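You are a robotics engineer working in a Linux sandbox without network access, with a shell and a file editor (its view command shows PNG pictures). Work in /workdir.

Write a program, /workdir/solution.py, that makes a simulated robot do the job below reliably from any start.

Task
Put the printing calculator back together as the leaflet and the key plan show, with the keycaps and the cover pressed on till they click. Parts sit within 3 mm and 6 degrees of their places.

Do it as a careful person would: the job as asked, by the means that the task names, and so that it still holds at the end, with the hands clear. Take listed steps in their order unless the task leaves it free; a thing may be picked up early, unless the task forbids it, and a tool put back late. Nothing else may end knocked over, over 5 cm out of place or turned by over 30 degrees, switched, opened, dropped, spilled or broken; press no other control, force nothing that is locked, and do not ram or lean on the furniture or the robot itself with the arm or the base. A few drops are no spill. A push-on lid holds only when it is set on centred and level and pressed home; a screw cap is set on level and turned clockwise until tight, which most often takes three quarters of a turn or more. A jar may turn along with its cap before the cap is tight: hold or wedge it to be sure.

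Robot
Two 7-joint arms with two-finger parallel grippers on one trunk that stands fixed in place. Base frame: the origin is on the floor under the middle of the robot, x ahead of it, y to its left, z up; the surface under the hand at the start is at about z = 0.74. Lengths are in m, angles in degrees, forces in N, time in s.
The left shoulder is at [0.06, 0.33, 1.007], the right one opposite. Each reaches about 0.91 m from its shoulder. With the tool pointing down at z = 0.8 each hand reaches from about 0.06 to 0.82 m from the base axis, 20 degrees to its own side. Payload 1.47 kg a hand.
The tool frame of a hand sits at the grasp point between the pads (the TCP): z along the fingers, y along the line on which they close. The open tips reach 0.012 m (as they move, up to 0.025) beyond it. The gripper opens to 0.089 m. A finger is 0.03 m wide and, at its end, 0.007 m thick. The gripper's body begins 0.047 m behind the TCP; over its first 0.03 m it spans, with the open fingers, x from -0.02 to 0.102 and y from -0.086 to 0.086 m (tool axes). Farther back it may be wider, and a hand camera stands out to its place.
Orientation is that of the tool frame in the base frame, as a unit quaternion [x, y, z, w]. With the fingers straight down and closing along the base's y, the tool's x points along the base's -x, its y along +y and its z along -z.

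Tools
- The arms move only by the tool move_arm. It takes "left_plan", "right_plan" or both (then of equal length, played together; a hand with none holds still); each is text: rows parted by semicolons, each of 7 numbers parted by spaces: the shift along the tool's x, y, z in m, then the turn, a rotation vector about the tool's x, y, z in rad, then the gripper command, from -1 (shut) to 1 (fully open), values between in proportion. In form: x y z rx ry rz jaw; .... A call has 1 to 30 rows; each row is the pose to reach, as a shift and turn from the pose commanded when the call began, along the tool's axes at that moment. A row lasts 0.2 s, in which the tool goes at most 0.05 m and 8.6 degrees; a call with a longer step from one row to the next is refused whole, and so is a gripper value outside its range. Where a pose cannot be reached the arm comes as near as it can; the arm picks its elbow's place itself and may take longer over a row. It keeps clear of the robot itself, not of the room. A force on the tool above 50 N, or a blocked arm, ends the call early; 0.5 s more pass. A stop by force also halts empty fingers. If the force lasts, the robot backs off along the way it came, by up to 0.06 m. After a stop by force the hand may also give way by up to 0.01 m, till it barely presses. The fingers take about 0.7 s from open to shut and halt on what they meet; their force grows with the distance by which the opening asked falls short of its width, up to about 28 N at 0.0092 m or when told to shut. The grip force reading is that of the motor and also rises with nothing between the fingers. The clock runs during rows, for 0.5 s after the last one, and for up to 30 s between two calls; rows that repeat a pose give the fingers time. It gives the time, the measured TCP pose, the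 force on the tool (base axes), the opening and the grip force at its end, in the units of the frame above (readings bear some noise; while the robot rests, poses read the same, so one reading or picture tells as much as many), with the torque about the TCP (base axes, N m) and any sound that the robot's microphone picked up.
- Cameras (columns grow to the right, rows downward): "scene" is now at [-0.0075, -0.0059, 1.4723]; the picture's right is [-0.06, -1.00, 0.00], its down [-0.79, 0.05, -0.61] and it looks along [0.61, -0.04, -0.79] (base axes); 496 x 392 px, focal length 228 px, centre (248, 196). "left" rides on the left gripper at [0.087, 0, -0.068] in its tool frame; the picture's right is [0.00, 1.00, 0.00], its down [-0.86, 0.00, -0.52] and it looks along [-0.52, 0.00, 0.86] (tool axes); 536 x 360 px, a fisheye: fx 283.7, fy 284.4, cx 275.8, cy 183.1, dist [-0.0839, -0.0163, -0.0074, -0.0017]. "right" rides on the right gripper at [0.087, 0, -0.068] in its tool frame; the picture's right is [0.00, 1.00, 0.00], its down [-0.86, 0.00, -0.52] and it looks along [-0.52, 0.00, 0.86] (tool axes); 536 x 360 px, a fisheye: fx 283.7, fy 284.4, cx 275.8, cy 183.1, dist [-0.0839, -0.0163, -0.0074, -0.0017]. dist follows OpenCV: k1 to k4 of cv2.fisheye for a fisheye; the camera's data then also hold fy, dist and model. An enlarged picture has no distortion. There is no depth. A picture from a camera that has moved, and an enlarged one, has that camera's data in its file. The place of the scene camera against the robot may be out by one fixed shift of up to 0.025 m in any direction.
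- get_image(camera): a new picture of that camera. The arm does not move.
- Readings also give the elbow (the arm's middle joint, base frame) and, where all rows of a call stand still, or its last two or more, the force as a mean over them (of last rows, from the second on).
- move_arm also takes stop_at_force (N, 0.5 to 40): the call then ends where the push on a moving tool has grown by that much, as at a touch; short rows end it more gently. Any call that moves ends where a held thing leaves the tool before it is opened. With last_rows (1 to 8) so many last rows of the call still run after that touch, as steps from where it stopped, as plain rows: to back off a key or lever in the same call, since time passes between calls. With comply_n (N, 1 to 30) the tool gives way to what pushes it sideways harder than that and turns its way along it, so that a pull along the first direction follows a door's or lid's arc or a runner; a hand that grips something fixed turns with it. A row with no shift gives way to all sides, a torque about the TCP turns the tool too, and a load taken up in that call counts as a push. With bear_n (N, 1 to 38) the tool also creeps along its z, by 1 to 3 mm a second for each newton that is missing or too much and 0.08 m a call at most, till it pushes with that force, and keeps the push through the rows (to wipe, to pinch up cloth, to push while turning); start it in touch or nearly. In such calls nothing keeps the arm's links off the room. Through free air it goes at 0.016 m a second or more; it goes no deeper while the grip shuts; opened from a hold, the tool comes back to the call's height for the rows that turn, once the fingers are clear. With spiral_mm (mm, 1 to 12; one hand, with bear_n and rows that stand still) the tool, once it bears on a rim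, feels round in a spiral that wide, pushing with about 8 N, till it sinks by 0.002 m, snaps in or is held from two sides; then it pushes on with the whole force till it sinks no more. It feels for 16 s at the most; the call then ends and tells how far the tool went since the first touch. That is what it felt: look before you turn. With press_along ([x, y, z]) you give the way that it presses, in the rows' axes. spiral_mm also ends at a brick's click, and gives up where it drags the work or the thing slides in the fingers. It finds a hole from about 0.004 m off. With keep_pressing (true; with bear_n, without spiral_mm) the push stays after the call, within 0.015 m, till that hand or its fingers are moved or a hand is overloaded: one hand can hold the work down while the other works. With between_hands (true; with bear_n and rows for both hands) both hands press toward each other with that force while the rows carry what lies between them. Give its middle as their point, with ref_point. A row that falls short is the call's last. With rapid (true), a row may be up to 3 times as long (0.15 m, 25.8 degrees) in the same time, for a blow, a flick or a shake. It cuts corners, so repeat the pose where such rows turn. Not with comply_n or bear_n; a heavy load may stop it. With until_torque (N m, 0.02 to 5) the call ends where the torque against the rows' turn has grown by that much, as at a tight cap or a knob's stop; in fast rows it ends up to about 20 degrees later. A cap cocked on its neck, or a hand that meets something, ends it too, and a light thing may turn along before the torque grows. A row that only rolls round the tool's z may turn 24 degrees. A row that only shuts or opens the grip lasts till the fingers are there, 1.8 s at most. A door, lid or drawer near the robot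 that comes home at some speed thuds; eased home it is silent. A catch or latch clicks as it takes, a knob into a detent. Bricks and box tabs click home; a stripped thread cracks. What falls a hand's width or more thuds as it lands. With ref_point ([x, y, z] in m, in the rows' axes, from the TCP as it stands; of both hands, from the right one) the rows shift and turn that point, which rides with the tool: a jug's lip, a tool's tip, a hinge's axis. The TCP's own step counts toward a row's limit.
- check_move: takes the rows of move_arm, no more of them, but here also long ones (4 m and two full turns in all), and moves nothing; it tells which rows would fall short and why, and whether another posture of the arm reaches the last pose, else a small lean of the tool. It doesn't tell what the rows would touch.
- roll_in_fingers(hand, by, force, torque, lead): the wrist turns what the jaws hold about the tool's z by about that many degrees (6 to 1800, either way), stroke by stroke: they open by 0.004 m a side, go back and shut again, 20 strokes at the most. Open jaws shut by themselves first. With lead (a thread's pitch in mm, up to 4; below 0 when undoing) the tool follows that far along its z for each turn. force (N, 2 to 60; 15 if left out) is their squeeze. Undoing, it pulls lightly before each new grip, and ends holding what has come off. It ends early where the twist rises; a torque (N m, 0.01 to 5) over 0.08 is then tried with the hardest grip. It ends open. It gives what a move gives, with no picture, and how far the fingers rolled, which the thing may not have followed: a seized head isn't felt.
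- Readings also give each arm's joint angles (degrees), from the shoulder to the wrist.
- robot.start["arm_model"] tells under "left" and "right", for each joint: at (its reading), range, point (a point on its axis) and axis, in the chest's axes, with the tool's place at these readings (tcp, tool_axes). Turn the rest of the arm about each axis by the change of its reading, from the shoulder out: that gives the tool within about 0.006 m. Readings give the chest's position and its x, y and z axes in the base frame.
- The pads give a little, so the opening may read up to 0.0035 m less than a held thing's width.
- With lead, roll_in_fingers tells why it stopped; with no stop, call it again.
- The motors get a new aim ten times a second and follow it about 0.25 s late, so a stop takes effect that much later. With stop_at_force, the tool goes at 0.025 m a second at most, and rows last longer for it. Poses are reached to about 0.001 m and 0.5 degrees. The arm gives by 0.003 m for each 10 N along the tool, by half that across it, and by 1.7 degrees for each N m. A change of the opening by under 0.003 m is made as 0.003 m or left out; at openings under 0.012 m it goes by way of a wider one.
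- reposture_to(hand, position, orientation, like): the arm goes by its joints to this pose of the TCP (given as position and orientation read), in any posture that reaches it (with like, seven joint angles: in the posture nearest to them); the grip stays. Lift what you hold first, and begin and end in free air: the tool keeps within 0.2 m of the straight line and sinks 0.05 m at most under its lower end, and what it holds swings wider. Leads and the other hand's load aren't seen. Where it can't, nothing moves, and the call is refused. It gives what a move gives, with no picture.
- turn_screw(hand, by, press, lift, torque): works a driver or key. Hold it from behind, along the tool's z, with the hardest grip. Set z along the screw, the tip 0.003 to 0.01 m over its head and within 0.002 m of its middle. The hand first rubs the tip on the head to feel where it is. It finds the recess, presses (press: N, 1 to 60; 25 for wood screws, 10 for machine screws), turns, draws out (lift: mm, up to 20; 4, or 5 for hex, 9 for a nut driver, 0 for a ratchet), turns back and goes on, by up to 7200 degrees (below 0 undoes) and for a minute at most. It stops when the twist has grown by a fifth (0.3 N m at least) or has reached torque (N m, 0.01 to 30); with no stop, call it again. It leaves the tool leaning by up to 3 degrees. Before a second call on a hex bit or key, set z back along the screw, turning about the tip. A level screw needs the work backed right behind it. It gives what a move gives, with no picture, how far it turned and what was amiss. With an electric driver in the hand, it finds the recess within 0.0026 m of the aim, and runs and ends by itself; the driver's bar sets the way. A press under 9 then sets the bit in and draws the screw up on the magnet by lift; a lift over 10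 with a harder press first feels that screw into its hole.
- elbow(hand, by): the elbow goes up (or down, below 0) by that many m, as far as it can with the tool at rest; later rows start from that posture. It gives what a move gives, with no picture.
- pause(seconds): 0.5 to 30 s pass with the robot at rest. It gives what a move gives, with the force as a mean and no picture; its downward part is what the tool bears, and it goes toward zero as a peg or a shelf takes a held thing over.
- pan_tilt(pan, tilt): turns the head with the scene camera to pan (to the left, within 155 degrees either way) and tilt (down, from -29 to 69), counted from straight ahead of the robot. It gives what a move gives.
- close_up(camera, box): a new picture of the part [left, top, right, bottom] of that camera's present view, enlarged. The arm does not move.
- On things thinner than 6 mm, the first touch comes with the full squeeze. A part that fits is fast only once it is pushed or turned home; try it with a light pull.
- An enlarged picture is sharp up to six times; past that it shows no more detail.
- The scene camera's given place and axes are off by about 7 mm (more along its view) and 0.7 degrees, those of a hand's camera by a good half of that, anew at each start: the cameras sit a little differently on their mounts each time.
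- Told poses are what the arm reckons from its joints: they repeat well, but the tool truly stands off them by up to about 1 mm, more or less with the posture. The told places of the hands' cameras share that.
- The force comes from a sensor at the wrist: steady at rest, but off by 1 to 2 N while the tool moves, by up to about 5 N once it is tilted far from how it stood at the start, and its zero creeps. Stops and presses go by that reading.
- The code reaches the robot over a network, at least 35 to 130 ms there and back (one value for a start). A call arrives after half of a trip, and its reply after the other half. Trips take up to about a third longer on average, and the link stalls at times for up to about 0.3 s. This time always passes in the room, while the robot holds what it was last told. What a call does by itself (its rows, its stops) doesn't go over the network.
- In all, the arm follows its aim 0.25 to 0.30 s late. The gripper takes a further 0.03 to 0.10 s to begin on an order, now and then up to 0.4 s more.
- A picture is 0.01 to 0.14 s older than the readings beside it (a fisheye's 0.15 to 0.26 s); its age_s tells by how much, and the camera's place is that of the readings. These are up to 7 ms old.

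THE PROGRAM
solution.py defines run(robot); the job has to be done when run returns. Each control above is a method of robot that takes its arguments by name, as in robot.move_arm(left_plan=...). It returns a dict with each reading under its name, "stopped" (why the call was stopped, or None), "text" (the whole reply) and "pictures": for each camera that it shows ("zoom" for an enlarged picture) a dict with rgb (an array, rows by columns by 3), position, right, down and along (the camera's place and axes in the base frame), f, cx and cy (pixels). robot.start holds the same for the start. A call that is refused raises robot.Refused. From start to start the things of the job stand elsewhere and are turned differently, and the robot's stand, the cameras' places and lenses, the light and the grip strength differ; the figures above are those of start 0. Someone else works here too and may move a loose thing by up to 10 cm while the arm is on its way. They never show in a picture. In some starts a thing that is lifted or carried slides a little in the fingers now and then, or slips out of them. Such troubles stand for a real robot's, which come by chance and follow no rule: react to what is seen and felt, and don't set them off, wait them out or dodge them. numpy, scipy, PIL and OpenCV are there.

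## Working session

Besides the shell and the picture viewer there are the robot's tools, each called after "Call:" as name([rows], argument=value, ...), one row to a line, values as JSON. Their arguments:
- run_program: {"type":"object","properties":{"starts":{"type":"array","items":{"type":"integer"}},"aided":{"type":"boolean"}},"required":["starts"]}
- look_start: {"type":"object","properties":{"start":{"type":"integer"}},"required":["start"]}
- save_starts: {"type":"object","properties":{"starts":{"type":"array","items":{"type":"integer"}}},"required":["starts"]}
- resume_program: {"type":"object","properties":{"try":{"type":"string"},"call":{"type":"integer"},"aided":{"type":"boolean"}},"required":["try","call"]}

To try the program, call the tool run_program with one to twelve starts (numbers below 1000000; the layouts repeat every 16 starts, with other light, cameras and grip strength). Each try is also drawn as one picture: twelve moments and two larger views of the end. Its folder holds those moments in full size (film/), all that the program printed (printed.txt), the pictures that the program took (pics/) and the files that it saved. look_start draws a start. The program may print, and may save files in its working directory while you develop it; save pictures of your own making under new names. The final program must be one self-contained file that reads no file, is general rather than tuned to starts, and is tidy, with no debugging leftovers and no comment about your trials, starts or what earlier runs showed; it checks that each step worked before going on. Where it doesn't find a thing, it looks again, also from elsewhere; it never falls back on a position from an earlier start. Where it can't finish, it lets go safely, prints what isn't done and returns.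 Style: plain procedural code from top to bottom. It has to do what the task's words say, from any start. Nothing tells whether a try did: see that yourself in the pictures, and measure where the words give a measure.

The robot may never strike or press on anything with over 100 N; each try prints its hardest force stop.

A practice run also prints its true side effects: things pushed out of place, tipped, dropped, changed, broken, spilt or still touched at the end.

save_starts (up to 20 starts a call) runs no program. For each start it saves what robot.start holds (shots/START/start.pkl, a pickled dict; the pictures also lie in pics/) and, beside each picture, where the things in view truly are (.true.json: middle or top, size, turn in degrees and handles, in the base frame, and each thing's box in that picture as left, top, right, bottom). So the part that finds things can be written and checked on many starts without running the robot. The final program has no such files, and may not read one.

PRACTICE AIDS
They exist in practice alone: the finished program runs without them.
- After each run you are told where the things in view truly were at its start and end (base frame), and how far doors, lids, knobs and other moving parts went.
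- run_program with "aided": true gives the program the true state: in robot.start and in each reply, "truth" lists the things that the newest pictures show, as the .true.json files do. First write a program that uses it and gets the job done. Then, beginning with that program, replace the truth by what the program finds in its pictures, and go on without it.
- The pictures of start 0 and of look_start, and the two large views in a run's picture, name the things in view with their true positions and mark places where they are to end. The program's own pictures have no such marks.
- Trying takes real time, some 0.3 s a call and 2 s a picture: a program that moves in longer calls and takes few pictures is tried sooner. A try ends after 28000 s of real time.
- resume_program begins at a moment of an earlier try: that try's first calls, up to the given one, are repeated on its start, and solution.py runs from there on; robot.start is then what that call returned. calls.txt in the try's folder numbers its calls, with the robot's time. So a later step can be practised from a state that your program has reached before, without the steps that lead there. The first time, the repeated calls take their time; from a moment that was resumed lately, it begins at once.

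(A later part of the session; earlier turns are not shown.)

Call:
run_program(starts=[0,1,2,3,4,5,7,8], aided=false)

```text
start 0: the program ran to its end; ended at 698 s after 474 calls; force stops 0; side effects: none; picture: runs/032_start0/film.png
truly, at the start (base frame, m): printing calculator middle [0.545, 0.0, 0.765], turned -90.0 degrees; platen roller middle [0.523, -0.156, 0.751], turned 69.0 degrees; ink cartridge middle [0.618, -0.264, 0.751], turned 113.0 degrees; tally roll middle [0.467, -0.415, 0.764], turned 0.0 degrees; number keycap middle [0.457, 0.298, 0.747], turned -180.0 degrees; number keycap middle [0.551, 0.42, 0.747], turned -39.0 degrees; number keycap middle [0.43, 0.252, 0.747], turned 34.0 degrees; number keycap middle [0.518, 0.298, 0.747], turned 9.0 degrees; number keycap middle [0.408, 0.169, 0.747], turned -5.0 degrees; number keycap middle [0.595, 0.123, 0.747], turned 92.0 degrees; number keycap middle [0.438, 0.211, 0.747], turned 115.0 degrees; number keycap middle [0.385, 0.076, 0.747], turned -138.0 degrees; number keycap middle [0.713, 0.088, 0.747], turned -178.0 degrees; number keycap middle [0.535, 0.245, 0.747], turned 59.0 degrees; number keycap middle [0.646, 0.147, 0.747], turned -52.0 degrees; number keycap middle [0.57, 0.197, 0.747], turned -78.0 degrees
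truly, at the end (base frame, m): printing calculator middle [0.545, 0.0, 0.765], turned -90.0 degrees; platen roller middle [0.523, -0.156, 0.751], turned 69.0 degrees; ink cartridge middle [0.618, -0.264, 0.751], turned 113.0 degrees; tally roll middle [0.467, -0.415, 0.764], turned 0.0 degrees; number keycap middle [0.457, 0.298, 0.747], turned -180.0 degrees; number keycap middle [0.551, 0.42, 0.747], turned -39.0 degrees; number keycap middle [0.43, 0.252, 0.747], turned 34.0 degrees; number keycap middle [0.518, 0.298, 0.747], turned 9.0 degrees; number keycap middle [0.408, 0.169, 0.747], turned -5.0 degrees; number keycap middle [0.595, 0.123, 0.747], turned 92.0 degrees; number keycap middle [0.438, 0.211, 0.747], turned 115.0 degrees; number keycap middle [0.385, 0.076, 0.747], turned -138.0 degrees; number keycap middle [0.713, 0.088, 0.747], turned -178.0 degrees; number keycap middle [0.535, 0.245, 0.747], turned 59.0 degrees; number keycap middle [0.646, 0.147, 0.747], turned -52.0 degrees; number keycap middle [0.57, 0.197, 0.747], turned -78.0 degrees
Not fitted: platen, cartridge, roll, 7, 8, 9, 4, 5, 6, 1, 2, 3, 0, 00, .

start 1: the program ran to its end; ended at 1364 s after 719 calls; force stops 0; side effects: none; picture: runs/032_start1/film.png
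truly, at the start (base frame, m): printing calculator middle [0.594, -0.117, 0.765], turned -92.0 degrees; platen roller middle [0.46, -0.278, 0.748], turned 48.0 degrees; ink cartridge middle [0.724, -0.261, 0.751], turned -169.0 degrees; tally roll middle [0.504, -0.488, 0.764], turned 156.0 degrees; number keycap middle [0.704, 0.012, 0.747], turned -15.0 degrees; number keycap middle [0.513, 0.071, 0.747], turned -88.0 degrees; number keycap middle [0.654, 0.326, 0.747], turned 57.0 degrees; number keycap middle [0.567, 0.074, 0.747], turned 33.0 degrees; number keycap middle [0.583, 0.228, 0.747], turned -75.0 degrees; number keycap middle [0.431, -0.079, 0.747], turned 34.0 degrees; number keycap middle [0.648, 0.033, 0.747], turned 87.0 degrees; number keycap middle [0.684, 0.109, 0.747], turned -71.0 degrees; number keycap middle [0.57, 0.119, 0.747], turned -123.0 degrees; number keycap middle [0.621, 0.276, 0.747], turned 169.0 degrees; number keycap middle [0.682, 0.174, 0.747], turned -45.0 degrees; number keycap middle [0.552, 0.164, 0.747], turned -156.0 degrees
truly, at the end (base frame, m): printing calculator middle [0.594, -0.117, 0.765], turned -92.0 degrees; platen roller middle [0.46, -0.278, 0.748], turned 48.0 degrees; ink cartridge middle [0.724, -0.261, 0.751], turned -169.0 degrees; tally roll middle [0.504, -0.488, 0.764], turned 156.0 degrees; number keycap middle [0.704, 0.012, 0.747], turned -15.0 degrees; number keycap middle [0.513, 0.071, 0.747], turned -88.0 degrees; number keycap middle [0.654, 0.326, 0.747], turned 57.0 degrees; number keycap middle [0.567, 0.074, 0.747], turned 33.0 degrees; number keycap middle [0.583, 0.228, 0.747], turned -75.0 degrees; number keycap middle [0.431, -0.079, 0.747], turned 34.0 degrees; number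 keycap middle [0.648, 0.033, 0.747], turned 87.0 degrees; number keycap middle [0.684, 0.109, 0.747], turned -71.0 degrees; number keycap middle [0.57, 0.119, 0.747], turned -123.0 degrees; number keycap middle [0.621, 0.276, 0.747], turned 169.0 degrees; number keycap middle [0.682, 0.174, 0.747], turned -45.0 degrees; number keycap middle [0.552, 0.164, 0.747], turned -156.0 degrees
Not fitted: platen, cartridge, cover, roll, 7, 8, 9, 4, 5, 6, 1, 2, 3, 0, 00, .

start 2: the program ran to its end; ended at 1508 s after 721 calls; force stops 0; side effects: none; picture: runs/032_start2/film.png
truly, at the start (base frame, m): printing calculator middle [0.602, -0.012, 0.765], turned -90.0 degrees; platen roller middle [0.732, -0.197, 0.748], turned -49.0 degrees; ink cartridge middle [0.775, 0.093, 0.751], turned -179.0 degrees; tally roll middle [0.633, -0.356, 0.766], turned -28.0 degrees; number keycap middle [0.469, 0.299, 0.747], turned 69.0 degrees; number keycap middle [0.626, 0.112, 0.747], turned -21.0 degrees; number keycap middle [0.594, 0.216, 0.747], turned 135.0 degrees; number keycap middle [0.68, 0.202, 0.747], turned 133.0 degrees; number keycap middle [0.542, 0.154, 0.747], turned -19.0 degrees; number keycap middle [0.543, 0.196, 0.747], turned -71.0 degrees; number keycap middle [0.806, 0.193, 0.747], turned 77.0 degrees; number keycap middle [0.697, 0.275, 0.747], turned 166.0 degrees; number keycap middle [0.808, 0.148, 0.747], turned 102.0 degrees; number keycap middle [0.696, 0.122, 0.747], turned 86.0 degrees; number keycap middle [0.608, 0.263, 0.747], turned 89.0 degrees; number keycap middle [0.65, 0.347, 0.747], turned 19.0 degrees
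truly, at the end (base frame, m): printing calculator middle [0.602, -0.012, 0.765], turned -90.0 degrees; platen roller middle [0.732, -0.197, 0.748], turned -49.0 degrees; ink cartridge middle [0.775, 0.093, 0.751], turned -179.0 degrees; tally roll middle [0.638, -0.347, 0.766], turned -28.0 degrees; number keycap middle [0.469, 0.299, 0.747], turned 69.0 degrees; number keycap middle [0.626, 0.112, 0.747], turned -21.0 degrees; number keycap middle [0.594, 0.216, 0.747], turned 135.0 degrees; number keycap middle [0.68, 0.202, 0.747], turned 133.0 degrees; number keycap middle [0.542, 0.154, 0.747], turned -19.0 degrees; number keycap middle [0.543, 0.196, 0.747], turned -71.0 degrees; number keycap middle [0.806, 0.193, 0.747], turned 77.0 degrees; number keycap middle [0.697, 0.275, 0.747], turned 166.0 degrees; number keycap middle [0.808, 0.148, 0.747], turned 102.0 degrees; number keycap middle [0.696, 0.122, 0.747], turned 86.0 degrees; number keycap middle [0.608, 0.263, 0.747], turned 89.0 degrees; number keycap middle [0.65, 0.347, 0.747], turned 19.0 degrees
Not fitted: platen, cartridge, cover, roll, 7, 8, 9, 4, 5, 6, 1, 2, 3, 0, 00, .

start 3: the program ran to its end; ended at 403 s after 283 calls; force stops 0; side effects: none; picture: runs/032_start3/film.png
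truly, at the start (base frame, m): printing calculator middle [0.647, 0.063, 0.765], turned -95.0 degrees; platen roller middle [0.5, -0.265, 0.748], turned -170.0 degrees; ink cartridge middle [0.76, 0.196, 0.751], turned -12.0 degrees; tally roll middle [0.498, -0.13, 0.764], turned -1.0 degrees; number keycap middle [0.55, 0.217, 0.747], turned 60.0 degrees; number keycap middle [0.808, 0.132, 0.747], turned 11.0 degrees; number keycap middle [0.526, 0.3, 0.747], turned 146.0 degrees; number keycap middle [0.658, 0.392, 0.747], turned -40.0 degrees; number keycap middle [0.503, 0.419, 0.747], turned -36.0 degrees; number keycap middle [0.653, 0.317, 0.747], turned 106.0 degrees; number keycap middle [0.583, 0.266, 0.747], turned -51.0 degrees; number keycap middle [0.663, 0.212, 0.747], turned 115.0 degrees; number keycap middle [0.519, -0.059, 0.747], turned -152.0 degrees; number keycap middle [0.488, 0.114, 0.747], turned 127.0 degrees; number keycap middle [0.739, 0.339, 0.747], turned -11.0 degrees; number keycap middle [0.592, 0.217, 0.747], turned -83.0 degrees
truly, at the end (base frame, m): printing calculator middle [0.647, 0.063, 0.765], turned -95.0 degrees; platen roller middle [0.5, -0.265, 0.748], turned -170.0 degrees; ink cartridge middle [0.76, 0.196, 0.751], turned -12.0 degrees; tally roll middle [0.498, -0.13, 0.764], turned -1.0 degrees; number keycap middle [0.55, 0.217, 0.747], turned 60.0 degrees; number keycap middle [0.808, 0.132, 0.747], turned 11.0 degrees; number keycap middle [0.526, 0.3, 0.747], turned 146.0 degrees; number keycap middle [0.658, 0.392, 0.747], turned -40.0 degrees; number keycap middle [0.503, 0.419, 0.747], turned -36.0 degrees; number keycap middle [0.653, 0.317, 0.747], turned 106.0 degrees; number keycap middle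 [0.583, 0.266, 0.747], turned -51.0 degrees; number keycap middle [0.663, 0.212, 0.747], turned 115.0 degrees; number keycap middle [0.519, -0.059, 0.747], turned -152.0 degrees; number keycap middle [0.488, 0.114, 0.747], turned 127.0 degrees; number keycap middle [0.739, 0.339, 0.747], turned -11.0 degrees; number keycap middle [0.592, 0.217, 0.747], turned -83.0 degrees
Not fitted: platen, cartridge, roll, 7, 8, 9, 4, 5, 6, 1, 2, 3, 0, 00, .

start 4: the program ran to its end; ended at 383 s after 279 calls; force stops 0; side effects: none; picture: runs/032_start4/film.png
truly, at the start (base frame, m): printing calculator middle [0.697, -0.073, 0.765], turned -89.0 degrees; platen roller middle [0.843, -0.266, 0.748], turned -59.0 degrees; ink cartridge middle [0.569, -0.207, 0.751], turned -154.0 degrees; tally roll middle [0.535, -0.294, 0.764], turned -19.0 degrees; number keycap middle [0.61, 0.164, 0.747], turned 162.0 degrees; number keycap middle [0.773, 0.072, 0.747], turned 70.0 degrees; number keycap middle [0.617, 0.108, 0.747], turned 87.0 degrees; number keycap middle [0.768, 0.295, 0.747], turned -78.0 degrees; number keycap middle [0.678, 0.351, 0.747], turned 67.0 degrees; number keycap middle [0.533, 0.047, 0.747], turned -6.0 degrees; number keycap middle [0.527, -0.007, 0.747], turned 19.0 degrees; number keycap middle [0.866, 0.111, 0.747], turned -114.0 degrees; number keycap middle [0.687, 0.082, 0.747], turned -103.0 degrees; number keycap middle [0.671, 0.146, 0.747], turned 57.0 degrees; number keycap middle [0.624, 0.22, 0.747], turned 170.0 degrees; number keycap middle [0.706, 0.302, 0.747], turned 132.0 degrees
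truly, at the end (base frame, m): printing calculator middle [0.697, -0.073, 0.765], turned -89.0 degrees; platen roller middle [0.843, -0.266, 0.748], turned -59.0 degrees; ink cartridge middle [0.569, -0.207, 0.751], turned -154.0 degrees; tally roll middle [0.535, -0.294, 0.764], turned -19.0 degrees; number keycap middle [0.61, 0.164, 0.747], turned 162.0 degrees; number keycap middle [0.773, 0.072, 0.747], turned 70.0 degrees; number keycap middle [0.617, 0.108, 0.747], turned 87.0 degrees; number keycap middle [0.768, 0.295, 0.747], turned -78.0 degrees; number keycap middle [0.678, 0.351, 0.747], turned 67.0 degrees; number keycap middle [0.533, 0.047, 0.747], turned -6.0 degrees; number keycap middle [0.527, -0.007, 0.747], turned 19.0 degrees; number keycap middle [0.866, 0.111, 0.747], turned -114.0 degrees; number keycap middle [0.687, 0.082, 0.747], turned -103.0 degrees; number keycap middle [0.671, 0.146, 0.747], turned 57.0 degrees; number keycap middle [0.624, 0.22, 0.747], turned 170.0 degrees; number keycap middle [0.706, 0.302, 0.747], turned 132.0 degrees
Not fitted: platen, cartridge, roll, 7, 8, 9, 4, 5, 6, 1, 2, 3, 0, 00, .

start 5: the program ran to its end; ended at 629 s after 402 calls; force stops 0; side effects: none; picture: runs/032_start5/film.png
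truly, at the start (base frame, m): printing calculator middle [0.585, -0.103, 0.765], turned -92.0 degrees; platen roller middle [0.398, -0.011, 0.748], turned 83.0 degrees; ink cartridge middle [0.504, -0.501, 0.751], turned -139.0 degrees; tally roll middle [0.591, -0.25, 0.764], turned -27.0 degrees; number keycap middle [0.537, 0.032, 0.747], turned 138.0 degrees; number keycap middle [0.53, 0.111, 0.747], turned 172.0 degrees; number keycap middle [0.486, 0.048, 0.747], turned 28.0 degrees; number keycap middle [0.398, 0.339, 0.747], turned -19.0 degrees; number keycap middle [0.659, 0.114, 0.747], turned -121.0 degrees; number keycap middle [0.416, 0.146, 0.747], turned -137.0 degrees; number keycap middle [0.533, 0.244, 0.747], turned 177.0 degrees; number keycap middle [0.456, 0.24, 0.747], turned -42.0 degrees; number keycap middle [0.412, -0.096, 0.747], turned -127.0 degrees; number keycap middle [0.672, 0.281, 0.747], turned 141.0 degrees; number keycap middle [0.672, 0.185, 0.747], turned -132.0 degrees; number keycap middle [0.374, 0.082, 0.747], turned 160.0 degrees
truly, at the end (base frame, m): printing calculator middle [0.585, -0.103, 0.765], turned -92.0 degrees; platen roller middle [0.398, -0.011, 0.748], turned 83.0 degrees; ink cartridge middle [0.504, -0.501, 0.751], turned -139.0 degrees; tally roll middle [0.591, -0.25, 0.764], turned -27.0 degrees; number keycap middle [0.537, 0.032, 0.747], turned 138.0 degrees; number keycap middle [0.53, 0.111, 0.747], turned 172.0 degrees; number keycap middle [0.486, 0.048, 0.747], turned 28.0 degrees; number keycap middle [0.398, 0.339, 0.747], turned -19.0 degrees; number keycap middle [0.659, 0.114, 0.747], turned -121.0 degrees; number keycap middle [0.416, 0.146, 0.747], turned -137.0 degrees;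 number keycap middle [0.498, 0.253, 0.747], turned 173.0 degrees; number keycap middle [0.456, 0.24, 0.747], turned -42.0 degrees; number keycap middle [0.412, -0.096, 0.747], turned -127.0 degrees; number keycap middle [0.672, 0.281, 0.747], turned 141.0 degrees; number keycap middle [0.672, 0.185, 0.747], turned -132.0 degrees; number keycap middle [0.374, 0.082, 0.747], turned 160.0 degrees
Not fitted: platen, cartridge, roll, 7, 8, 9, 4, 5, 6, 1, 2, 3, 0, 00, .

start 7: the program ran to its end; ended at 1475 s after 781 calls; force stops 0; side effects: none; picture: runs/032_start7/film.png
truly, at the start (base frame, m): printing calculator middle [0.515, -0.059, 0.765], turned -94.0 degrees; platen roller middle [0.696, -0.147, 0.748], turned -122.0 degrees; ink cartridge middle [0.592, -0.205, 0.751], turned 81.0 degrees; tally roll middle [0.712, -0.306, 0.764], turned 167.0 degrees; number keycap middle [0.463, 0.064, 0.747], turned 62.0 degrees; number keycap middle [0.507, 0.066, 0.747], turned -137.0 degrees; number keycap middle [0.625, 0.212, 0.747], turned 132.0 degrees; number keycap middle [0.566, 0.234, 0.747], turned -42.0 degrees; number keycap middle [0.705, -0.024, 0.747], turned -104.0 degrees; number keycap middle [0.529, 0.183, 0.747], turned 172.0 degrees; number keycap middle [0.575, 0.179, 0.747], turned 155.0 degrees; number keycap middle [0.557, 0.071, 0.747], turned 71.0 degrees; number keycap middle [0.356, -0.064, 0.747], turned 130.0 degrees; number keycap middle [0.458, 0.287, 0.747], turned -84.0 degrees; number keycap middle [0.619, 0.321, 0.747], turned -28.0 degrees; number keycap middle [0.419, 0.113, 0.747], turned -147.0 degrees
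truly, at the end (base frame, m): printing calculator middle [0.515, -0.059, 0.765], turned -94.0 degrees; platen roller middle [0.696, -0.147, 0.748], turned -122.0 degrees; ink cartridge middle [0.592, -0.205, 0.751], turned 81.0 degrees; tally roll middle [0.717, -0.288, 0.764], turned 167.0 degrees; number keycap middle [0.463, 0.064, 0.747], turned 62.0 degrees; number keycap middle [0.507, 0.066, 0.747], turned -137.0 degrees; number keycap middle [0.625, 0.212, 0.747], turned 132.0 degrees; number keycap middle [0.566, 0.234, 0.747], turned -42.0 degrees; number keycap middle [0.705, -0.024, 0.747], turned -104.0 degrees; number keycap middle [0.529, 0.183, 0.747], turned 172.0 degrees; number keycap middle [0.575, 0.179, 0.747], turned 155.0 degrees; number keycap middle [0.557, 0.071, 0.747], turned 71.0 degrees; number keycap middle [0.356, -0.064, 0.747], turned 130.0 degrees; number keycap middle [0.458, 0.287, 0.747], turned -84.0 degrees; number keycap middle [0.619, 0.321, 0.747], turned -28.0 degrees; number keycap middle [0.419, 0.113, 0.747], turned -147.0 degrees
Not fitted: platen, cartridge, roll, 7, 8, 9, 4, 5, 6, 1, 2, 3, 0, 00, .

start 8: the program ran to its end; ended at 496 s after 344 calls; force stops 0; side effects: none; picture: runs/032_start8/film.png
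truly, at the start (base frame, m): printing calculator middle [0.556, -0.075, 0.765], turned -92.0 degrees; platen roller middle [0.503, -0.423, 0.75], turned 105.0 degrees; ink cartridge middle [0.403, -0.341, 0.751], turned -148.0 degrees; tally roll middle [0.445, -0.234, 0.766], turned 163.0 degrees; number keycap middle [0.41, 0.298, 0.747], turned 148.0 degrees; number keycap middle [0.529, 0.081, 0.747], turned -136.0 degrees; number keycap middle [0.653, 0.071, 0.747], turned -164.0 degrees; number keycap middle [0.522, 0.281, 0.747], turned -146.0 degrees; number keycap middle [0.479, 0.22, 0.747], turned 127.0 degrees; number keycap middle [0.618, 0.25, 0.747], turned 68.0 degrees; number keycap middle [0.564, 0.161, 0.747], turned 44.0 degrees; number keycap middle [0.589, 0.389, 0.747], turned 41.0 degrees; number keycap middle [0.611, 0.138, 0.747], turned -82.0 degrees; number keycap middle [0.378, -0.042, 0.747], turned -148.0 degrees; number keycap middle [0.58, 0.282, 0.747], turned 82.0 degrees; number keycap middle [0.385, 0.025, 0.747], turned -43.0 degrees
truly, at the end (base frame, m): printing calculator middle [0.556, -0.075, 0.765], turned -92.0 degrees; platen roller middle [0.503, -0.423, 0.75], turned 105.0 degrees; ink cartridge middle [0.403, -0.341, 0.751], turned -148.0 degrees; tally roll middle [0.445, -0.234, 0.766], turned 163.0 degrees; number keycap middle [0.41, 0.298, 0.747], turned 148.0 degrees; number keycap middle [0.529, 0.081, 0.747], turned -136.0 degrees; number keycap middle [0.653, 0.071, 0.747], turned -164.0 degrees; number keycap middle [0.522, 0.281, 0.747], turned -146.0 degrees; number keycap middle [0.479, 0.22, 0.747], turned 127.0 degrees; number keycap middle [0.618, 0.25, 0.747], turned 68.0 degrees; number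 keycap middle [0.564, 0.161, 0.747], turned 44.0 degrees; number keycap middle [0.589, 0.389, 0.747], turned 41.0 degrees; number keycap middle [0.611, 0.138, 0.747], turned -82.0 degrees; number keycap middle [0.378, -0.042, 0.747], turned -148.0 degrees; number keycap middle [0.58, 0.282, 0.747], turned 82.0 degrees; number keycap middle [0.385, 0.025, 0.747], turned -43.0 degrees
Not fitted: platen, cartridge, roll, 7, 8, 9, 4, 5, 6, 1, 2, 3, 0, 00, .
```

```bash
cd /workdir; for s in 0 3 4 5 8; do echo "=== $s"; sed -n '/===== cover 0/,$p' runs/032_start$s/out.txt | grep -E "DROPPED|located cover|plan |NOT HELD|FAILED|DONE|GAVE|STOP|direct" | grep -v "press" | cut -c1-150 | sed -E 's/off \[[^]]*\]//'; done
```

```text
=== 0
   plan cover right cost 1.0 [ -0.     0.    25.26   0.   180.     0.  ] [579.  96.] [538.  57.] [574.51   1.37 786.5 ]
   located cover 1 share 0.92 [ 712.   -260.91  755.39    0.15    0.03  -78.37]  up [-0.  0.  1.]
DROPPED cover [ 420.  -260.   754.3] yaw 277 roll -54 pitch -10 z 107
   FAILED cover
   located cover 1 share 0.90 [ 441.81 -286.44  767.8    80.48  -47.86  -47.84]  up [ 0.  1. -0.]
   direct inf aside 11.476294871148749 tumbled True
   plan cover right cost 11.5 [ 72.44  27.64  -0.    86.94 -27.41 -27.41] [436. -50.] [315. -24.] [ 640. -400.  815.]
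   located cover 1 share 0.48 [ 442.28 -286.8   767.82   80.54  -47.71  -47.69]  up [ 0.  1. -0.]
   located cover 1 share 0.90 [ 441.87 -286.93  767.83   80.47  -47.89  -47.88]  up [ 0.  1. -0.]
   direct inf aside 11.476477527496247 tumbled True
   plan cover right cost 11.5 [ 72.44  27.64   0.    86.94 -27.41 -27.41] [436. -50.] [315. -24.] [ 640. -400.  815.]
   located cover 1 share 0.48 [ 442.32 -286.97  767.83   80.56  -47.68  -47.66]  up [ 0.  1. -0.]
   located cover 1 share 0.88 [ 441.92 -287.28  767.79   80.49  -47.85  -47.83]  up [ 0.  1. -0.]
   direct inf aside 12.269893150673461 tumbled True
   plan cover right cost 12.3 [ -72.44   27.64    0.    -33.83  107.28 -107.28] [287.  80.] [547. 100.] [ 620. -480.  815.]
   located cover 1 share 0.45 [ 442.09 -286.5   767.78   80.47  -47.92  -47.92]  up [-0.  1. -0.]
   located cover 1 share 0.86 [ 447.06 -294.21  767.83   80.47  -47.89  -47.87]  up [ 0.  1. -0.]
   direct inf aside 12.280392355589871 tumbled True
   plan cover right cost 12.3 [ -72.44   27.64   -0.    -33.83  107.28 -107.28] [287.  81.] [547. 100.] [ 620. -480.  815.]
   located cover 1 share 0.41 [ 446.16 -294.6   767.74   80.47  -47.89  -47.87]  up [ 0.  1. -0.]
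   located cover 1 share 0.90 [ 441.73 -286.45  767.84   80.47  -47.88  -47.86]  up [ 0.  1. -0.]
   direct inf aside 12.424655175596683 tumbled True
   plan cover right cost 12.4 [-74.64  25.44  -0.    82.39  42.89  42.89] [ 312. -111.] [532. -83.] [ 620. -480.  815.]
   located cover 1 share 0.92 [ 438.79 -280.97  767.86   80.45  -47.93  -47.93]  up [-0.  1. -0.]
   located cover 1 share 0.96 [ 620.07 -469.56  815.32 -118.99   16.3   118.9 ]  up [-1.  0. -0.]
   direct inf aside 11.922221858968001 tumbled True
   plan cover right cost 11.9 [-70.72   0.    12.89   0.   145.    -0.  ] [321.  -4.] [602.  56.] [ 620.  -420.   754.3]
   located cover 1 share 0.69 [ 620.27 -468.95  815.21 -118.87   16.55  118.75]  up [-1.  0. -0.]
   set down r t 462.1 err [0. 0. 0.] 0.00 F [0.1, 1.7, 1.3] gap 0.0559 STOP   q 
   located cover 1 share 0.63 [ 618.03 -423.94  754.34   -0.03    0.02   60.22]  up [-0. -0.  1.]
   plan cover right cost 1.4 [   0.     -0.     25.26 -180.      0.      0.  ] [490.  70.] [ 538. -123.] [574.51   1.37 786.5 ]
   located cover 1 share 0.67 [ 617.26 -422.87  753.85 -155.56  -90.53   -0.04]  up [ 0.  0. -1.]
   FAILED cover
   direct inf aside 12.598444706953568 tumbled True
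   plan cover right cost 12.6 [ 70.72  -0.   -12.89  -0.   -35.    -0.  ] [598.  56.] [456.  89.] [ 620. -420.  815.]
   located cover 1 share 0.60 [ 617.98 -423.19  753.85  155.48   90.57   -0.08]  up [-0.  0. -1.]
   !!STOP move_arm 509.9 stopped in row 8 (right hand): the held thing left the tool; the commanded pose is now the measured one [0.2299, 0.5799, 1.01
   put down r t 509.9 err [0. 0. 0.] 0.00 F [0.0, 1.6, 1.3] gap 0.0 STOP  thud q 
   located cover 1 share 1.00 [ 717.39 -358.44  755.4    -0.     -0.04 -123.9 ]  up [0. 0. 1.]
   plan cover right cost 1.4 [ -0.     0.    29.26   0.   180.     0.  ] [582.  59.] [539.  57.] [574.51   1.37 786.5 ]
   located cover 1 share 0.96 [ 717.36 -358.77  755.61   -0.01   -0.02 -123.81]  up [0. 0. 1.]
DROPPED cover [ 640.  -180.   754.3] yaw 153 roll -61 pitch -5 z 109
   FAILED cover
   located cover 1 share 0.71 [ 584.22 -182.39  758.26    2.63    1.98  174.54]  up [0.03 0.02 1.  ]
   plan cover right cost 1.9 [-20.     0.    25.26   0.   180.     0.  ] [498. -21.] [549.  56.] [574.51   1.37 786.5 ]
   located cover 1 share 0.66 [ 597.75 -182.58  756.68   -0.11   -3.16  174.32]  up [ 0.   -0.04  1.  ]
DROPPED cover [ 620.  -420.   754.3] yaw 36 roll -48 pitch 11 z 96
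   FAILED cover
   located cover 1 share 0.99 [ 584.81 -442.15  754.99    0.01   -0.02   20.78]  up [0. 0. 1.]
   plan cover right cost 2.0 [   0.     -0.     29.26 -180.      0.      0.  ] [461.  33.] [ 539. -123.] [574.51   1.37 786.5 ]
   located cover 1 share 0.99 [ 584.77 -442.36  755.41    0.01   -0.04   20.8 ]  up [ 0. -0.  1.]
DONE
=== 3
   plan cover right cost 3.0 [   3.49    0.     27.23   -0.   -170.     -0.  ] [599.  -1.] [629.  56.] [677.28  60.53 786.5 ]
   located cover 1 share 0.90 [ 744.81 -107.84  755.72   -0.09    0.02 -163.38]  up [ 0. -0.  1.]
DROPPED cover [ 580.  -440.   754.3] yaw 211 roll 54 pitch -9 z 108
   FAILED cover
   located cover 1 share 0.94 [ 567.63 -465.51  754.75    0.02    0.06 -135.97]  up [-0. -0.  1.]
   plan cover right cost 4.1 [  23.49    0.     27.23   -0.   -170.     -0.  ] [419.  66.] [618.  57.] [677.28  60.53 786.5 ]
   located cover 1 share 0.99 [ 567.46 -465.77  755.33   -0.02    0.06 -135.82]  up [-0. -0.  1.]
DROPPED cover [ 700.  -400.   754.3] yaw 147 roll -63 pitch 8 z 100
   FAILED cover
   located cover 1 share 0.94 [ 689.72 -422.51  755.15    0.02   -0.03  153.32]  up [ 0. -0.  1.]
   plan cover right cost 4.0 [   3.49    0.     31.23   -0.   -170.     -0.  ] [518. -20.] [630.  56.] [677.28  60.53 786.5 ]
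   located cover 1 share 0.98 [ 689.52 -422.36  755.05    0.07   -0.05  153.34]  up [ 0. -0.  1.]
DROPPED cover [ 700.  -140.   754.3] yaw 110 roll -55 pitch -8 z 112
   FAILED cover
   located cover 1 share 0.99 [ 702.43 -115.62  754.86   -0.02    0.     96.19]  up [-0. -0.  1.]
   plan cover right cost 5.5 [   3.49   -0.     27.23 -179.32    0.     15.69] [613.  74.] [ 629. -124.] [677.28  60.53 786.5 ]
   located cover 1 share 0.91 [ 702.09 -115.4   755.24    0.06   -0.01   96.3 ]  up [0. 0. 1.]
DONE
=== 4
   plan cover right cost 3.3 [   3.49    0.     27.23   -0.   -170.     -0.  ] [602.  85.] [628.  73.] [728.74 -72.34 786.5 ]
   located cover 1 share 1.00 [ 741.32 -275.57  755.79    0.04    0.07  -94.49]  up [-0. -0.  1.]
DROPPED cover [ 700.  -480.   754.3] yaw 38 roll -56 pitch 9 z 103
   FAILED cover
   located cover 1 share 0.98 [ 697.36 -471.71  754.64    0.03   -0.01   35.72]  up [0. 0. 1.]
   plan cover right cost 4.8 [   3.49   -0.     27.23 -179.32    0.     15.69] [610.  46.] [ 628. -107.] [728.74 -72.34 786.5 ]
   located cover 1 share 0.98 [ 696.94 -471.95  755.04    0.03    0.01   35.75]  up [0. 0. 1.]
   !!STOP move_arm 251.6 stopped in row 5 (right hand): the held thing left the tool; the commanded pose is now the measured one [0.2302, 0.5795, 1.00
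DROPPED cover [ 580.  -460.   754.3] yaw 128 roll 50 pitch -1 z 128
   FAILED cover
   located cover 1 share 0.98 [ 689.54 -479.15  754.56    0.03    0.     43.9 ]  up [0. 0. 1.]
   plan cover right cost 4.8 [   3.49    0.     31.23   -0.   -170.     -0.  ] [ 598. -125.] [628.  73.] [728.74 -72.34 786.5 ]
   located cover 1 share 1.00 [ 690.12 -479.25  754.79    0.04   -0.     43.85]  up [0. 0. 1.]
DROPPED cover [ 620.  -480.   754.3] yaw 162 roll -63 pitch 8 z 106
   FAILED cover
   located cover 1 share 0.99 [ 625.5  -517.93  754.99   -0.02    0.01 -164.38]  up [ 0. -0.  1.]
   plan cover right cost 4.1 [  23.49    0.     27.23   -0.   -170.     -0.  ] [467.  38.] [622.  74.] [728.74 -72.34 786.5 ]
   located cover 1 share 0.99 [ 625.78 -518.09  755.44   -0.15   -0.03 -164.35]  up [0. 0. 1.]
DONE
=== 5
   plan cover right cost 1.1 [ -0.     0.    25.26   0.   180.     0.  ] [565. 103.] [527.  66.] [ 615.37 -102.58  786.5 ]
   located cover 1 share 0.95 [ 694.46 -410.21  755.41    0.07    0.09  -84.49]  up [-0. -0.  1.]
DROPPED cover [600.  200.  754.3] yaw 262 roll 55 pitch 0 z 119
   FAILED cover
   located cover 1 share 0.62 [ 494.46  214.34  754.37 -121.61  132.7     0.02]  up [-0.  0. -1.]
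   direct inf aside 12.211508472228537 tumbled True
   plan cover left cost 12.2 [ 70.72  -0.   -12.89  -0.   -35.    -0.  ] [458. -60.] [290.  70.] [560. 340. 815.]
   located cover 1 share 0.40 [ 491.13  215.04  754.38 -125.6   128.92    0.06]  up [-0.  0. -1.]
   located cover 1 share 0.54 [ 494.54  214.08  754.37 -132.83 -121.46   -0.01]  up [ 0. -0. -1.]
   located cover 1 share 0.47 [488.99 210.66 767.96 -66.56  73.3  -73.35]  up [ 0. -1.  0.]
   located cover 1 share 0.56 [497.34 237.09 768.03  65.64 -74.69 -74.69]  up [-0.  1. -0.]
   located cover 1 share 0.21 [496.62 228.24 754.31   0.    -0.   114.63]  up [ 0. -0.  1.]
   located cover 4 share 0.66 [ 494.5   213.26  764.13 -117.23  126.57    6.38]  up [-0.14 -0.03 -0.99]
   direct inf aside 10.626817558077024 tumbled True
   plan cover left cost 10.6 [-70.72   0.   -12.89  54.13  -0.   171.67] [369.  78.] [292.  70.] [560. 340. 815.]
   located cover 1 share 0.69 [ 494.75  211.45  763.56 -118.99  127.3     7.9 ]  up [-0.13 -0.   -0.99]
   located cover 1 share 0.89 [557.76 339.01 815.11 -32.28  85.72  32.3 ]  up [-1.  0.  0.]
   direct inf aside 12.552315777921155 tumbled True
   plan cover left cost 12.6 [-72.19   0.    11.42 159.66  -0.    83.11] [569.  40.] [290.  94.] [560.  340.  754.3]
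   located cover 1 share 0.93 [559.26 340.34 815.1  -32.38  85.67  32.38]  up [-1. -0.  0.]
   set down l t 435.5 err [0. 0. 0.] 0.00 F [-1.6, 0.3, 1.4] gap 0.056 STOP   q 
   located cover 1 share 1.00 [560.29 339.7  754.69   0.01  -0.03  42.05]  up [0. 0. 1.]
   plan cover left cost 1.7 [   0.     -0.     25.26 -180.      0.      0.  ] [425.  41.] [630. -54.] [ 615.37 -102.58  786.5 ]
   located cover 1 share 0.96 [561.1  339.77 754.99  -0.    -0.01  42.07]  up [ 0. -0.  1.]
DROPPED cover [600.  420.  754.3] yaw 150 roll 50 pitch 9 z 109
   FAILED cover
   located cover 1 share 1.00 [628.43 421.41 755.12   0.05  -0.04 173.09]  up [ 0. -0.  1.]
   plan cover left cost 2.4 [ -0.     0.    25.26   0.   180.     0.  ] [500. -16.] [630. 126.] [ 615.37 -102.58  786.5 ]
   located cover 1 share 0.94 [628.92 420.93 755.62   0.14  -0.08 173.13]  up [ 0. -0.  1.]
DROPPED cover [600.  360.  754.3] yaw 227 roll 67 pitch -9 z 102
   FAILED cover
   located cover 1 share 0.98 [ 605.93  344.62  755.35   -0.01    0.07 -125.18]  up [-0. -0.  1.]
   plan cover left cost 3.0 [-20.     0.    25.26   0.   180.     0.  ] [483.  52.] [619. 124.] [ 615.37 -102.58  786.5 ]
   located cover 1 share 0.94 [ 606.33  344.41  755.55   -0.01    0.08 -125.15]  up [-0. -0.  1.]
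   down short 8.3 l t 552.5 err [0. 0. 0.] 0.00 F [-0.6, 0.3, 0.9] gap 0.064 STOP   q 
   NOT HELD l t 552.5 err [0. 0. 0.] 0.00 F [-0.6, 0.3, 0.9] gap 0.064 STOP   q 
   FAILED cover
   located cover 1 share 0.99 [ 539.59  360.77  755.05    0.01    0.08 -128.38]  up [-0. -0.  1.]
   plan cover left cost 3.2 [ -20.     -0.     25.26 -180.      0.      0.  ] [ 419. -134.] [619. -56.] [ 615.37 -102.58  786.5 ]
   located cover 1 share 0.98 [ 539.77  360.34  755.37    0.01    0.09 -128.36]  up [-0. -0.  1.]
DONE
=== 8
   plan cover right cost 0.5 [ -0.     0.    25.26   0.   180.     0.  ] [508. -16.] [512.  62.] [587.49 -77.03 786.5 ]
   located cover 1 share 0.85 [ 632.27 -219.15  755.48    0.12   -0.    175.18]  up [0. 0. 1.]
DROPPED cover [420.  140.  754.3] yaw 279 roll 65 pitch 4 z 147
   FAILED cover
   located cover 1 share 1.00 [415.2  158.37 754.82  -0.01   0.01 -62.77]  up [-0. -0.  1.]
   plan cover left cost 0.8 [   0.     -0.     25.26 -180.      0.      0.  ] [319. -37.] [592. -55.] [587.49 -77.03 786.5 ]
   located cover 1 share 0.94 [414.72 158.66 755.07  -0.04   0.02 -62.9 ]  up [-0. -0.  1.]
   !!STOP move_arm 287.0 stopped in row 5 (left hand): the held thing left the tool; the commanded pose is now the measured one [0.4149, 0.1585, 0.902
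DROPPED cover [580.  480.  754.3] yaw 162 roll 48 pitch 8 z 144
   FAILED cover
   located cover 1 share 1.00 [465.64 173.09 754.91  -0.01   0.03 -39.2 ]  up [-0. -0.  1.]
   plan cover left cost 1.5 [   0.     -0.     29.26 -180.      0.      0.  ] [360. -18.] [593. -55.] [587.49 -77.03 786.5 ]
   located cover 1 share 0.98 [466.42 172.96 755.19  -0.02   0.04 -39.14]  up [-0. -0.  1.]
DROPPED cover [480.  480.  754.3] yaw 150 roll 59 pitch 10 z 137
   FAILED cover
   located cover 1 share 0.68 [ 532.29  507.72  754.03 -179.28   16.07    0.03]  up [-0. -0. -1.]
   direct inf aside 12.572560496040783 tumbled True
   plan cover left cost 12.6 [-72.19   0.   -11.42   0.    55.    -0.  ] [262. -88.] [533. -29.] [480. 480. 815.]
   located cover 1 share 0.78 [ 533.22  507.58  753.47 -179.26   16.19    0.12]  up [-0. -0. -1.]
   located cover 1 share 0.70 [ 481.1   480.66  814.56 -121.86   10.93  122.19]  up [-1.  0.  0.]
   direct inf aside 11.95662551479121 tumbled True
   plan cover left cost 12.0 [-70.72   0.    12.89   0.   145.    -0.  ] [218. -62.] [579.  12.] [480.  440.  754.3]
   located cover 1 share 0.72 [ 481.03  480.57  814.4  -121.8    10.95  122.16]  up [-1.  0.  0.]
   located cover 1 share 0.55 [ 480.04  440.8   754.24   -0.09   -0.02 -151.07]  up [ 0. -0.  1.]
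   located cover 1 share 0.97 [480.39 440.23 754.94  -0.01   0.02  29.32]  up [-0. -0.  1.]
   plan cover left cost 1.7 [ -20.     -0.     25.26 -180.      0.      0.  ] [340.  15.] [581. -56.] [587.49 -77.03 786.5 ]
   located cover 1 share 0.91 [481.22 440.61 755.27  -0.03   0.05  29.35]  up [-0. -0.  1.]
DONE
```

```bash
cd /workdir && for s in 1 2 7; do echo "=== $s"; sed -n '/===== cover 0/,$p' runs/032_start$s/out.txt | grep -E "DROPPED|located cover|#[0-9]+ locate cover|plan |NOT HELD|FAILED|DONE|GAVE|!!STOP|nudge" | grep -v "press" | python -c "
import sys,re
out=[]
for l in sys.stdin:
    l=l.strip()
    m=re.match(r'\[#(\d+)',l)
    if m: out[-1]+=' #'+m.group(1); continue
    m=re.match(r'located cover (\d) share (\S+) \[(.*?)\].*up (\[.*\])',l)
    if m: l='L%s %s %s %s'%(m.group(1),m.group(2),[round(float(x)) for x in m.group(3).split()[:3]],[round(float(x),1) for x in m.group(4)[1:-1].split()])
    out.append(l[:75])
print('\n'.join(out[:62]))
"; done
```

```text
=== 1
plan cover right cost 0.8 [ -0.     0.    25.26   0.   180.     0.  ] [570.
L1 0.94 [702, -392, 755] [-0.0, -0.0, 1.0] #18
DROPPED cover [480.  200.  754.3] yaw 257 roll 46 pitch -4 z 94
FAILED cover
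L1 1.00 [472, 188, 755] [0.0, -0.0, 1.0] #20
plan cover right cost 2.9 [ -0.     0.    29.26   0.   180.     0.  ] [586.
L1 0.98 [472, 189, 755] [0.0, -0.0, 1.0] #21
DROPPED cover [ 660.  -400.   754.3] yaw 91 roll -57 pitch 9 z 141
FAILED cover
L1 0.79 [612, -421, 754] [0.0, -0.0, -1.0] #23
plan cover right cost 12.9 [-70.72   0.   -12.89  54.13  -0.   171.67] [540
L1 0.65 [612, -423, 754] [-0.0, -0.0, 1.0] #24
plan cover right cost 1.5 [   0.     -0.     25.26 -180.      0.      0.  ]
L1 0.54 [619, -428, 768] [0.0, -1.0, 0.0] #26
FAILED cover
L1 0.80 [612, -421, 754] [0.0, -0.0, -1.0] #28
plan cover right cost 13.3 [-72.19   0.   -11.42   0.    55.    -0.  ] [ 57
L1 0.62 [612, -421, 753] [0.0, -0.0, -1.0] #29
L1 0.62 [662, -419, 815] [-1.0, -0.0, -0.0] #30
plan cover right cost 12.8 [-70.72   0.    12.89   0.   145.    -0.  ] [563
L1 0.79 [665, -417, 814] [-1.0, 0.0, -0.0] #31
L1 0.91 [679, -399, 755] [-0.0, -0.0, 1.0] #32
plan cover right cost 1.8 [-20.     0.    25.26   0.   180.     0.  ] [556.
L1 0.90 [678, -398, 755] [0.0, -0.0, 1.0] #33
DROPPED cover [ 680.  -480.   754.3] yaw 159 roll -56 pitch -0 z 128
FAILED cover
L1 0.84 [651, -537, 754] [0.0, -0.0, -1.0] #35
plan cover right cost 13.9 [-70.72   0.   -12.89   0.    35.    -0.  ] [373
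L1 0.72 [652, -538, 754] [0.0, -0.0, -1.0] #36
L1 0.80 [661, -399, 815] [-1.0, -0.0, 0.0] #37
plan cover right cost 12.8 [-72.19   0.    11.42 159.66  -0.    83.11] [601
L1 0.47 [661, -398, 815] [-1.0, 0.0, -0.0] #38
L1 0.19 [677, -398, 768] [0.0, -1.0, -0.0] #40
L1 0.45 [698, -430, 768] [0.0, -1.0, 0.0] #41
L1 0.37 [669, -398, 768] [-0.0, -1.0, -0.0] #42
L1 0.36 [673, -390, 768] [0.0, -1.0, 0.0] #43
L4 0.06 [688, -413, 754] [0.0, 0.0, 1.0] #44 #45 #46 #47
L4 0.22 [622, -111, 761] [-0.0, 0.1, -1.0] #53 #54 #55 #56
L4 0.26 [568, -92, 796] [0.0, -0.3, 1.0] #61 #62 #63 #64
L4 0.27 [584, -65, 765] [-0.0, -1.0, -0.1] #70 #71 #72 #73
L4 0.22 [619, -112, 763] [0.0, -1.0, -0.0] #79 #80 #81 #82
L4 0.43 [497, -113, 761] [0.0, 0.3, 1.0] #87 #88 #89 #90
L4 0.30 [586, -60, 757] [-0.1, 1.0, -0.0] #96 #97 #98 #99
L4 0.34 [553, -116, 745] [-0.0, 1.0, 0.0] #104 #105 #106 #107
L4 0.30 [694, -113, 756] [0.1, 1.0, -0.2] #112 #113 #114 #115
L1 0.37 [718, -57, 754] [-0.0, -0.0, -1.0] #118
L1 0.26 [708, -57, 754] [0.0, 0.0, 1.0] #119
L1 0.34 [717, -64, 768] [0.0, 1.0, -0.0] #120
L1 0.44 [719, -64, 754] [-0.0, 0.0, -1.0] #121
L4 0.35 [717, -57, 751] [-0.0, -0.1, -1.0] #122 #123 #124 #125
L1 0.06 [643, -402, 754] [0.0, -0.0, 1.0] #127
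L1 0.42 [664, -416, 768] [-0.0, -1.0, -0.0] #128
L1 0.27 [654, -410, 768] [0.0, 1.0, -0.0] #129
L1 0.48 [618, -390, 768] [-0.0, 1.0, -0.0] #130
L4 0.13 [655, -391, 792] [0.1, -1.0, 0.1] #131 #132 #133 #134
L1 0.06 [636, -362, 754] [-0.0, -0.0, 1.0] #142
L1 0.30 [661, -373, 768] [0.0, 1.0, -0.0] #143
L1 0.20 [655, -392, 768] [-0.0, -1.0, -0.0] #144
L1 0.45 [622, -348, 768] [0.0, 1.0, 0.0] #145
L4 0.07 [634, -362, 753] [0.0, 0.0, 1.0] #146 #147 #148 #149
GAVE UP cover False
=== 2
plan cover right cost 1.9 [ -0.     0.    25.26   0.   180.     0.  ] [ 629
L1 0.89 [766, -362, 755] [-0.0, 0.0, 1.0] #19
DROPPED cover [ 580.  -480.   754.3] yaw 187 roll 49 pitch -12 z 135
FAILED cover
L1 0.72 [546, -403, 754] [-0.0, 0.0, -1.0] #21
plan cover right cost 12.2 [-72.19   0.   -11.42   0.    55.    -0.  ] [233
L1 0.84 [546, -402, 754] [-0.0, 0.0, -1.0] #23
L1 0.59 [559, -480, 815] [-1.0, -0.0, 0.0] #24
L1 0.14 [607, -503, 754] [0.0, -0.0, 1.0] #26
L1 0.49 [620, -519, 768] [-0.0, -1.0, 0.0] #27
L1 0.44 [576, -482, 768] [0.0, 1.0, 0.0] #28
L1 0.29 [586, -485, 768] [-0.0, 1.0, -0.0] #29
L4 0.15 [607, -503, 754] [0.0, 0.0, 1.0] #30 #31 #32 #33
L4 0.30 [602, 25, 797] [0.0, 1.0, -0.1] #39 #40 #41 #42
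L4 0.53 [506, -13, 747] [0.0, 1.0, 0.3] #47 #48 #49 #50
L4 0.34 [684, -4, 757] [-0.1, 0.0, 1.0] #55 #56 #57 #58
L4 0.31 [593, 27, 792] [0.0, 1.0, 0.0] #64 #65 #66 #67
L4 0.36 [641, -22, 757] [0.0, -0.0, 1.0] #72 #73 #74 #75
L4 0.39 [579, -3, 800] [0.0, -1.0, -0.1] #81 #82 #83 #84
L4 0.29 [659, 2, 757] [0.1, -1.0, -0.2] #89 #90 #91 #92
L4 0.37 [579, 21, 798] [0.0, 1.0, -0.0] #98 #99 #100 #101
L4 0.32 [657, 2, 759] [-0.1, 1.0, -0.1] #106 #107 #108 #109
L4 0.41 [506, 10, 750] [-0.0, -1.0, -0.2] #114 #115 #116 #117
L1 0.52 [708, -24, 768] [0.0, 1.0, 0.0] #121
L1 0.48 [702, -29, 754] [-0.0, 0.0, -1.0] #122
L1 0.27 [739, -45, 754] [-0.0, -0.0, 1.0] #123
L1 0.37 [717, -33, 754] [-0.0, -0.0, 1.0] #124
L4 0.30 [712, -28, 759] [0.1, 0.1, -1.0] #125 #126 #127 #128
L1 0.35 [743, -193, 768] [0.0, 1.0, -0.0] #134
L1 0.34 [747, -203, 768] [-0.0, 1.0, -0.0] #135
L1 0.22 [732, -193, 754] [-0.0, 0.0, 1.0] #136
L1 0.24 [748, -219, 754] [0.0, 0.0, 1.0] #137
L4 0.14 [751, -203, 756] [-0.0, 0.0, 1.0] #138 #139 #140 #141
L1 0.18 [578, -508, 754] [0.0, -0.0, 1.0] #147
L1 0.48 [578, -531, 768] [-0.0, -1.0, 0.0] #148
L1 0.42 [577, -492, 768] [-0.0, -1.0, -0.0] #149
L1 0.32 [554, -492, 754] [-0.0, 0.0, 1.0] #150
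L4 0.23 [577, -491, 816] [0.1, -1.0, -0.0] #151 #152 #153 #154
L1 0.31 [579, -500, 768] [0.0, -1.0, 0.0] #159
L1 0.49 [607, -529, 768] [-0.0, -1.0, 0.0] #160
L1 0.45 [578, -495, 768] [-0.0, -1.0, 0.0] #161
L1 0.33 [555, -488, 768] [-0.0, 1.0, -0.0] #162
L4 0.28 [565, -493, 804] [0.0, -1.0, 0.0] #163 #164 #165 #166
L1 0.42 [582, -483, 768] [-0.0, 1.0, -0.0] #169
L1 0.43 [597, -520, 768] [0.0, -1.0, 0.0] #170
L1 0.46 [581, -486, 768] [-0.0, -1.0, -0.0] #171
L1 0.20 [581, -498, 754] [0.0, -0.0, 1.0] #172
L4 0.25 [584, -485, 819] [-0.1, -1.0, 0.0] #173 #174 #175 #176
L1 0.39 [554, -512, 768] [-0.0, -1.0, -0.0] #179
L1 0.46 [545, -533, 768] [0.0, -1.0, -0.0] #180
L1 0.47 [563, -507, 768] [-0.0, -1.0, 0.0] #181
L1 0.26 [571, -521, 754] [0.0, 0.0, 1.0] #182
L4 0.26 [558, -511, 757] [0.0, 1.0, 0.0] #183 #184 #185 #186
GAVE UP cover False
=== 7
plan cover right cost 1.0 [ -0.     0.    25.26   0.   180.     0.  ] [457.
L1 0.98 [591, -370, 756] [-0.0, -0.0, 1.0] #18
DROPPED cover [ 500.  -480.   754.3] yaw 201 roll -48 pitch -8 z 143
FAILED cover
L1 0.99 [483, -504, 755] [-0.0, -0.0, 1.0] #20
plan cover right cost 1.4 [ -0.     0.    29.26   0.   180.     0.  ] [382.
L1 0.96 [481, -505, 755] [-0.0, -0.0, 1.0] #22
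DROPPED cover [ 620.  -420.   754.3] yaw 101 roll -68 pitch 4 z 116
FAILED cover
L1 0.76 [562, -442, 754] [0.0, -0.0, -1.0] #24
plan cover right cost 12.4 [ 70.72  -0.   -12.89  -0.   -35.    -0.  ] [521
L1 0.73 [563, -441, 753] [-0.0, -0.0, -1.0] #26
L1 0.76 [601, -440, 815] [1.0, -0.0, 0.0] #27
plan cover right cost 12.6 [  72.19    0.     11.42   -0.   -125.     -0.  
L1 0.53 [601, -441, 815] [1.0, 0.0, 0.0] #28
L1 0.44 [607, -438, 768] [-0.0, -1.0, -0.0] #30
L1 0.40 [620, -467, 768] [0.0, -1.0, 0.0] #31
L1 0.42 [624, -439, 768] [0.0, -1.0, 0.0] #32
L1 0.36 [599, -456, 768] [-0.0, 1.0, 0.0] #33
L4 0.18 [616, -448, 774] [-0.0, -1.0, -0.1] #34 #35 #36 #37
L4 0.25 [542, -54, 758] [0.0, 0.0, -1.0] #44 #45 #46 #47
L4 0.33 [424, -51, 752] [-0.0, 0.1, -1.0] #52 #53 #54 #55
L4 0.33 [510, -3, 753] [0.1, 1.0, -0.1] #61 #62 #63 #64
L4 0.36 [554, -62, 767] [-0.0, 1.0, -0.0] #69 #70 #71 #72
L4 0.38 [486, -74, 795] [0.0, 1.0, -0.2] #77 #78 #79 #80
L4 0.42 [534, -79, 769] [-0.0, 1.0, -0.0] #86 #87 #88 #89
L4 0.50 [415, -64, 752] [0.0, 1.0, 0.1] #94 #95 #96 #97
L4 0.30 [471, -35, 781] [0.1, -1.0, -0.1] #103 #104 #105 #106
L4 0.37 [497, -26, 796] [0.0, -1.0, 0.1] #111 #112 #113 #114
L4 0.27 [572, -48, 757] [0.0, 1.0, -0.1] #119 #120 #121 #122
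L1 0.11 [572, -497, 754] [-0.0, -0.0, 1.0] #136
L1 0.15 [604, -488, 754] [0.0, -0.0, 1.0] #137
L1 0.18 [576, -497, 754] [0.0, -0.0, 1.0] #138
L1 0.15 [572, -497, 754] [-0.0, 0.0, 1.0] #139
L4 0.11 [574, -497, 754] [-0.0, 0.0, 1.0] #140 #141 #142 #143
L1 0.42 [652, -413, 754] [0.0, -0.0, -1.0] #145
L1 0.64 [652, -413, 755] [0.0, 0.0, -1.0] #146
plan cover right cost 12.5 [-72.19   0.   -11.42   0.    55.    -0.  ] [415
L1 0.60 [652, -412, 754] [-0.0, 0.0, -1.0] #147
L1 0.65 [672, -395, 754] [-0.0, -0.0, -1.0] #149
plan cover right cost 13.0 [-70.72   0.   -12.89  54.13  -0.   171.67] [ 43
L1 0.74 [670, -395, 754] [0.0, -0.0, -1.0] #151
L1 0.84 [602, -359, 815] [-1.0, -0.0, -0.0] #152
plan cover right cost 12.6 [-70.72   0.    12.89   0.   145.    -0.  ] [518
L1 0.68 [601, -358, 815] [-1.0, -0.0, 0.0] #153
L1 0.92 [620, -399, 755] [-0.0, -0.0, 1.0] #154
plan cover right cost 1.5 [   0.     -0.     25.26 -180.      0.      0.  ]
L1 0.89 [620, -398, 756] [0.0, -0.0, 1.0] #155
DROPPED cover [ 620.  -420.   754.3] yaw 242 roll 66 pitch -6 z 121
FAILED cover
L1 0.68 [575, -402, 754] [0.0, 0.0, -1.0] #157
plan cover right cost 13.0 [  72.19   -0.    -11.42   83.11   -0.   -159.66
L1 0.75 [575, -400, 754] [0.0, -0.0, -1.0] #159
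L1 0.60 [598, -360, 815] [1.0, -0.0, -0.0] #160
plan cover right cost 12.6 [  70.72    0.     12.89 -171.67   -0.     54.13
L1 0.81 [599, -361, 815] [1.0, -0.0, 0.0] #161
L1 0.90 [600, -421, 754] [-0.0, -0.0, 1.0] #162
plan cover right cost 2.0 [-20.     0.    25.26   0.   180.     0.  ] [472.
L1 0.98 [600, -420, 755] [0.0, -0.0, 1.0] #163
!!STOP move_arm 1400.9 stopped in row 5 (right hand): the held thing left t
FAILED cover
L1 0.96 [602, -434, 755] [0.0, -0.0, 1.0] #165
```

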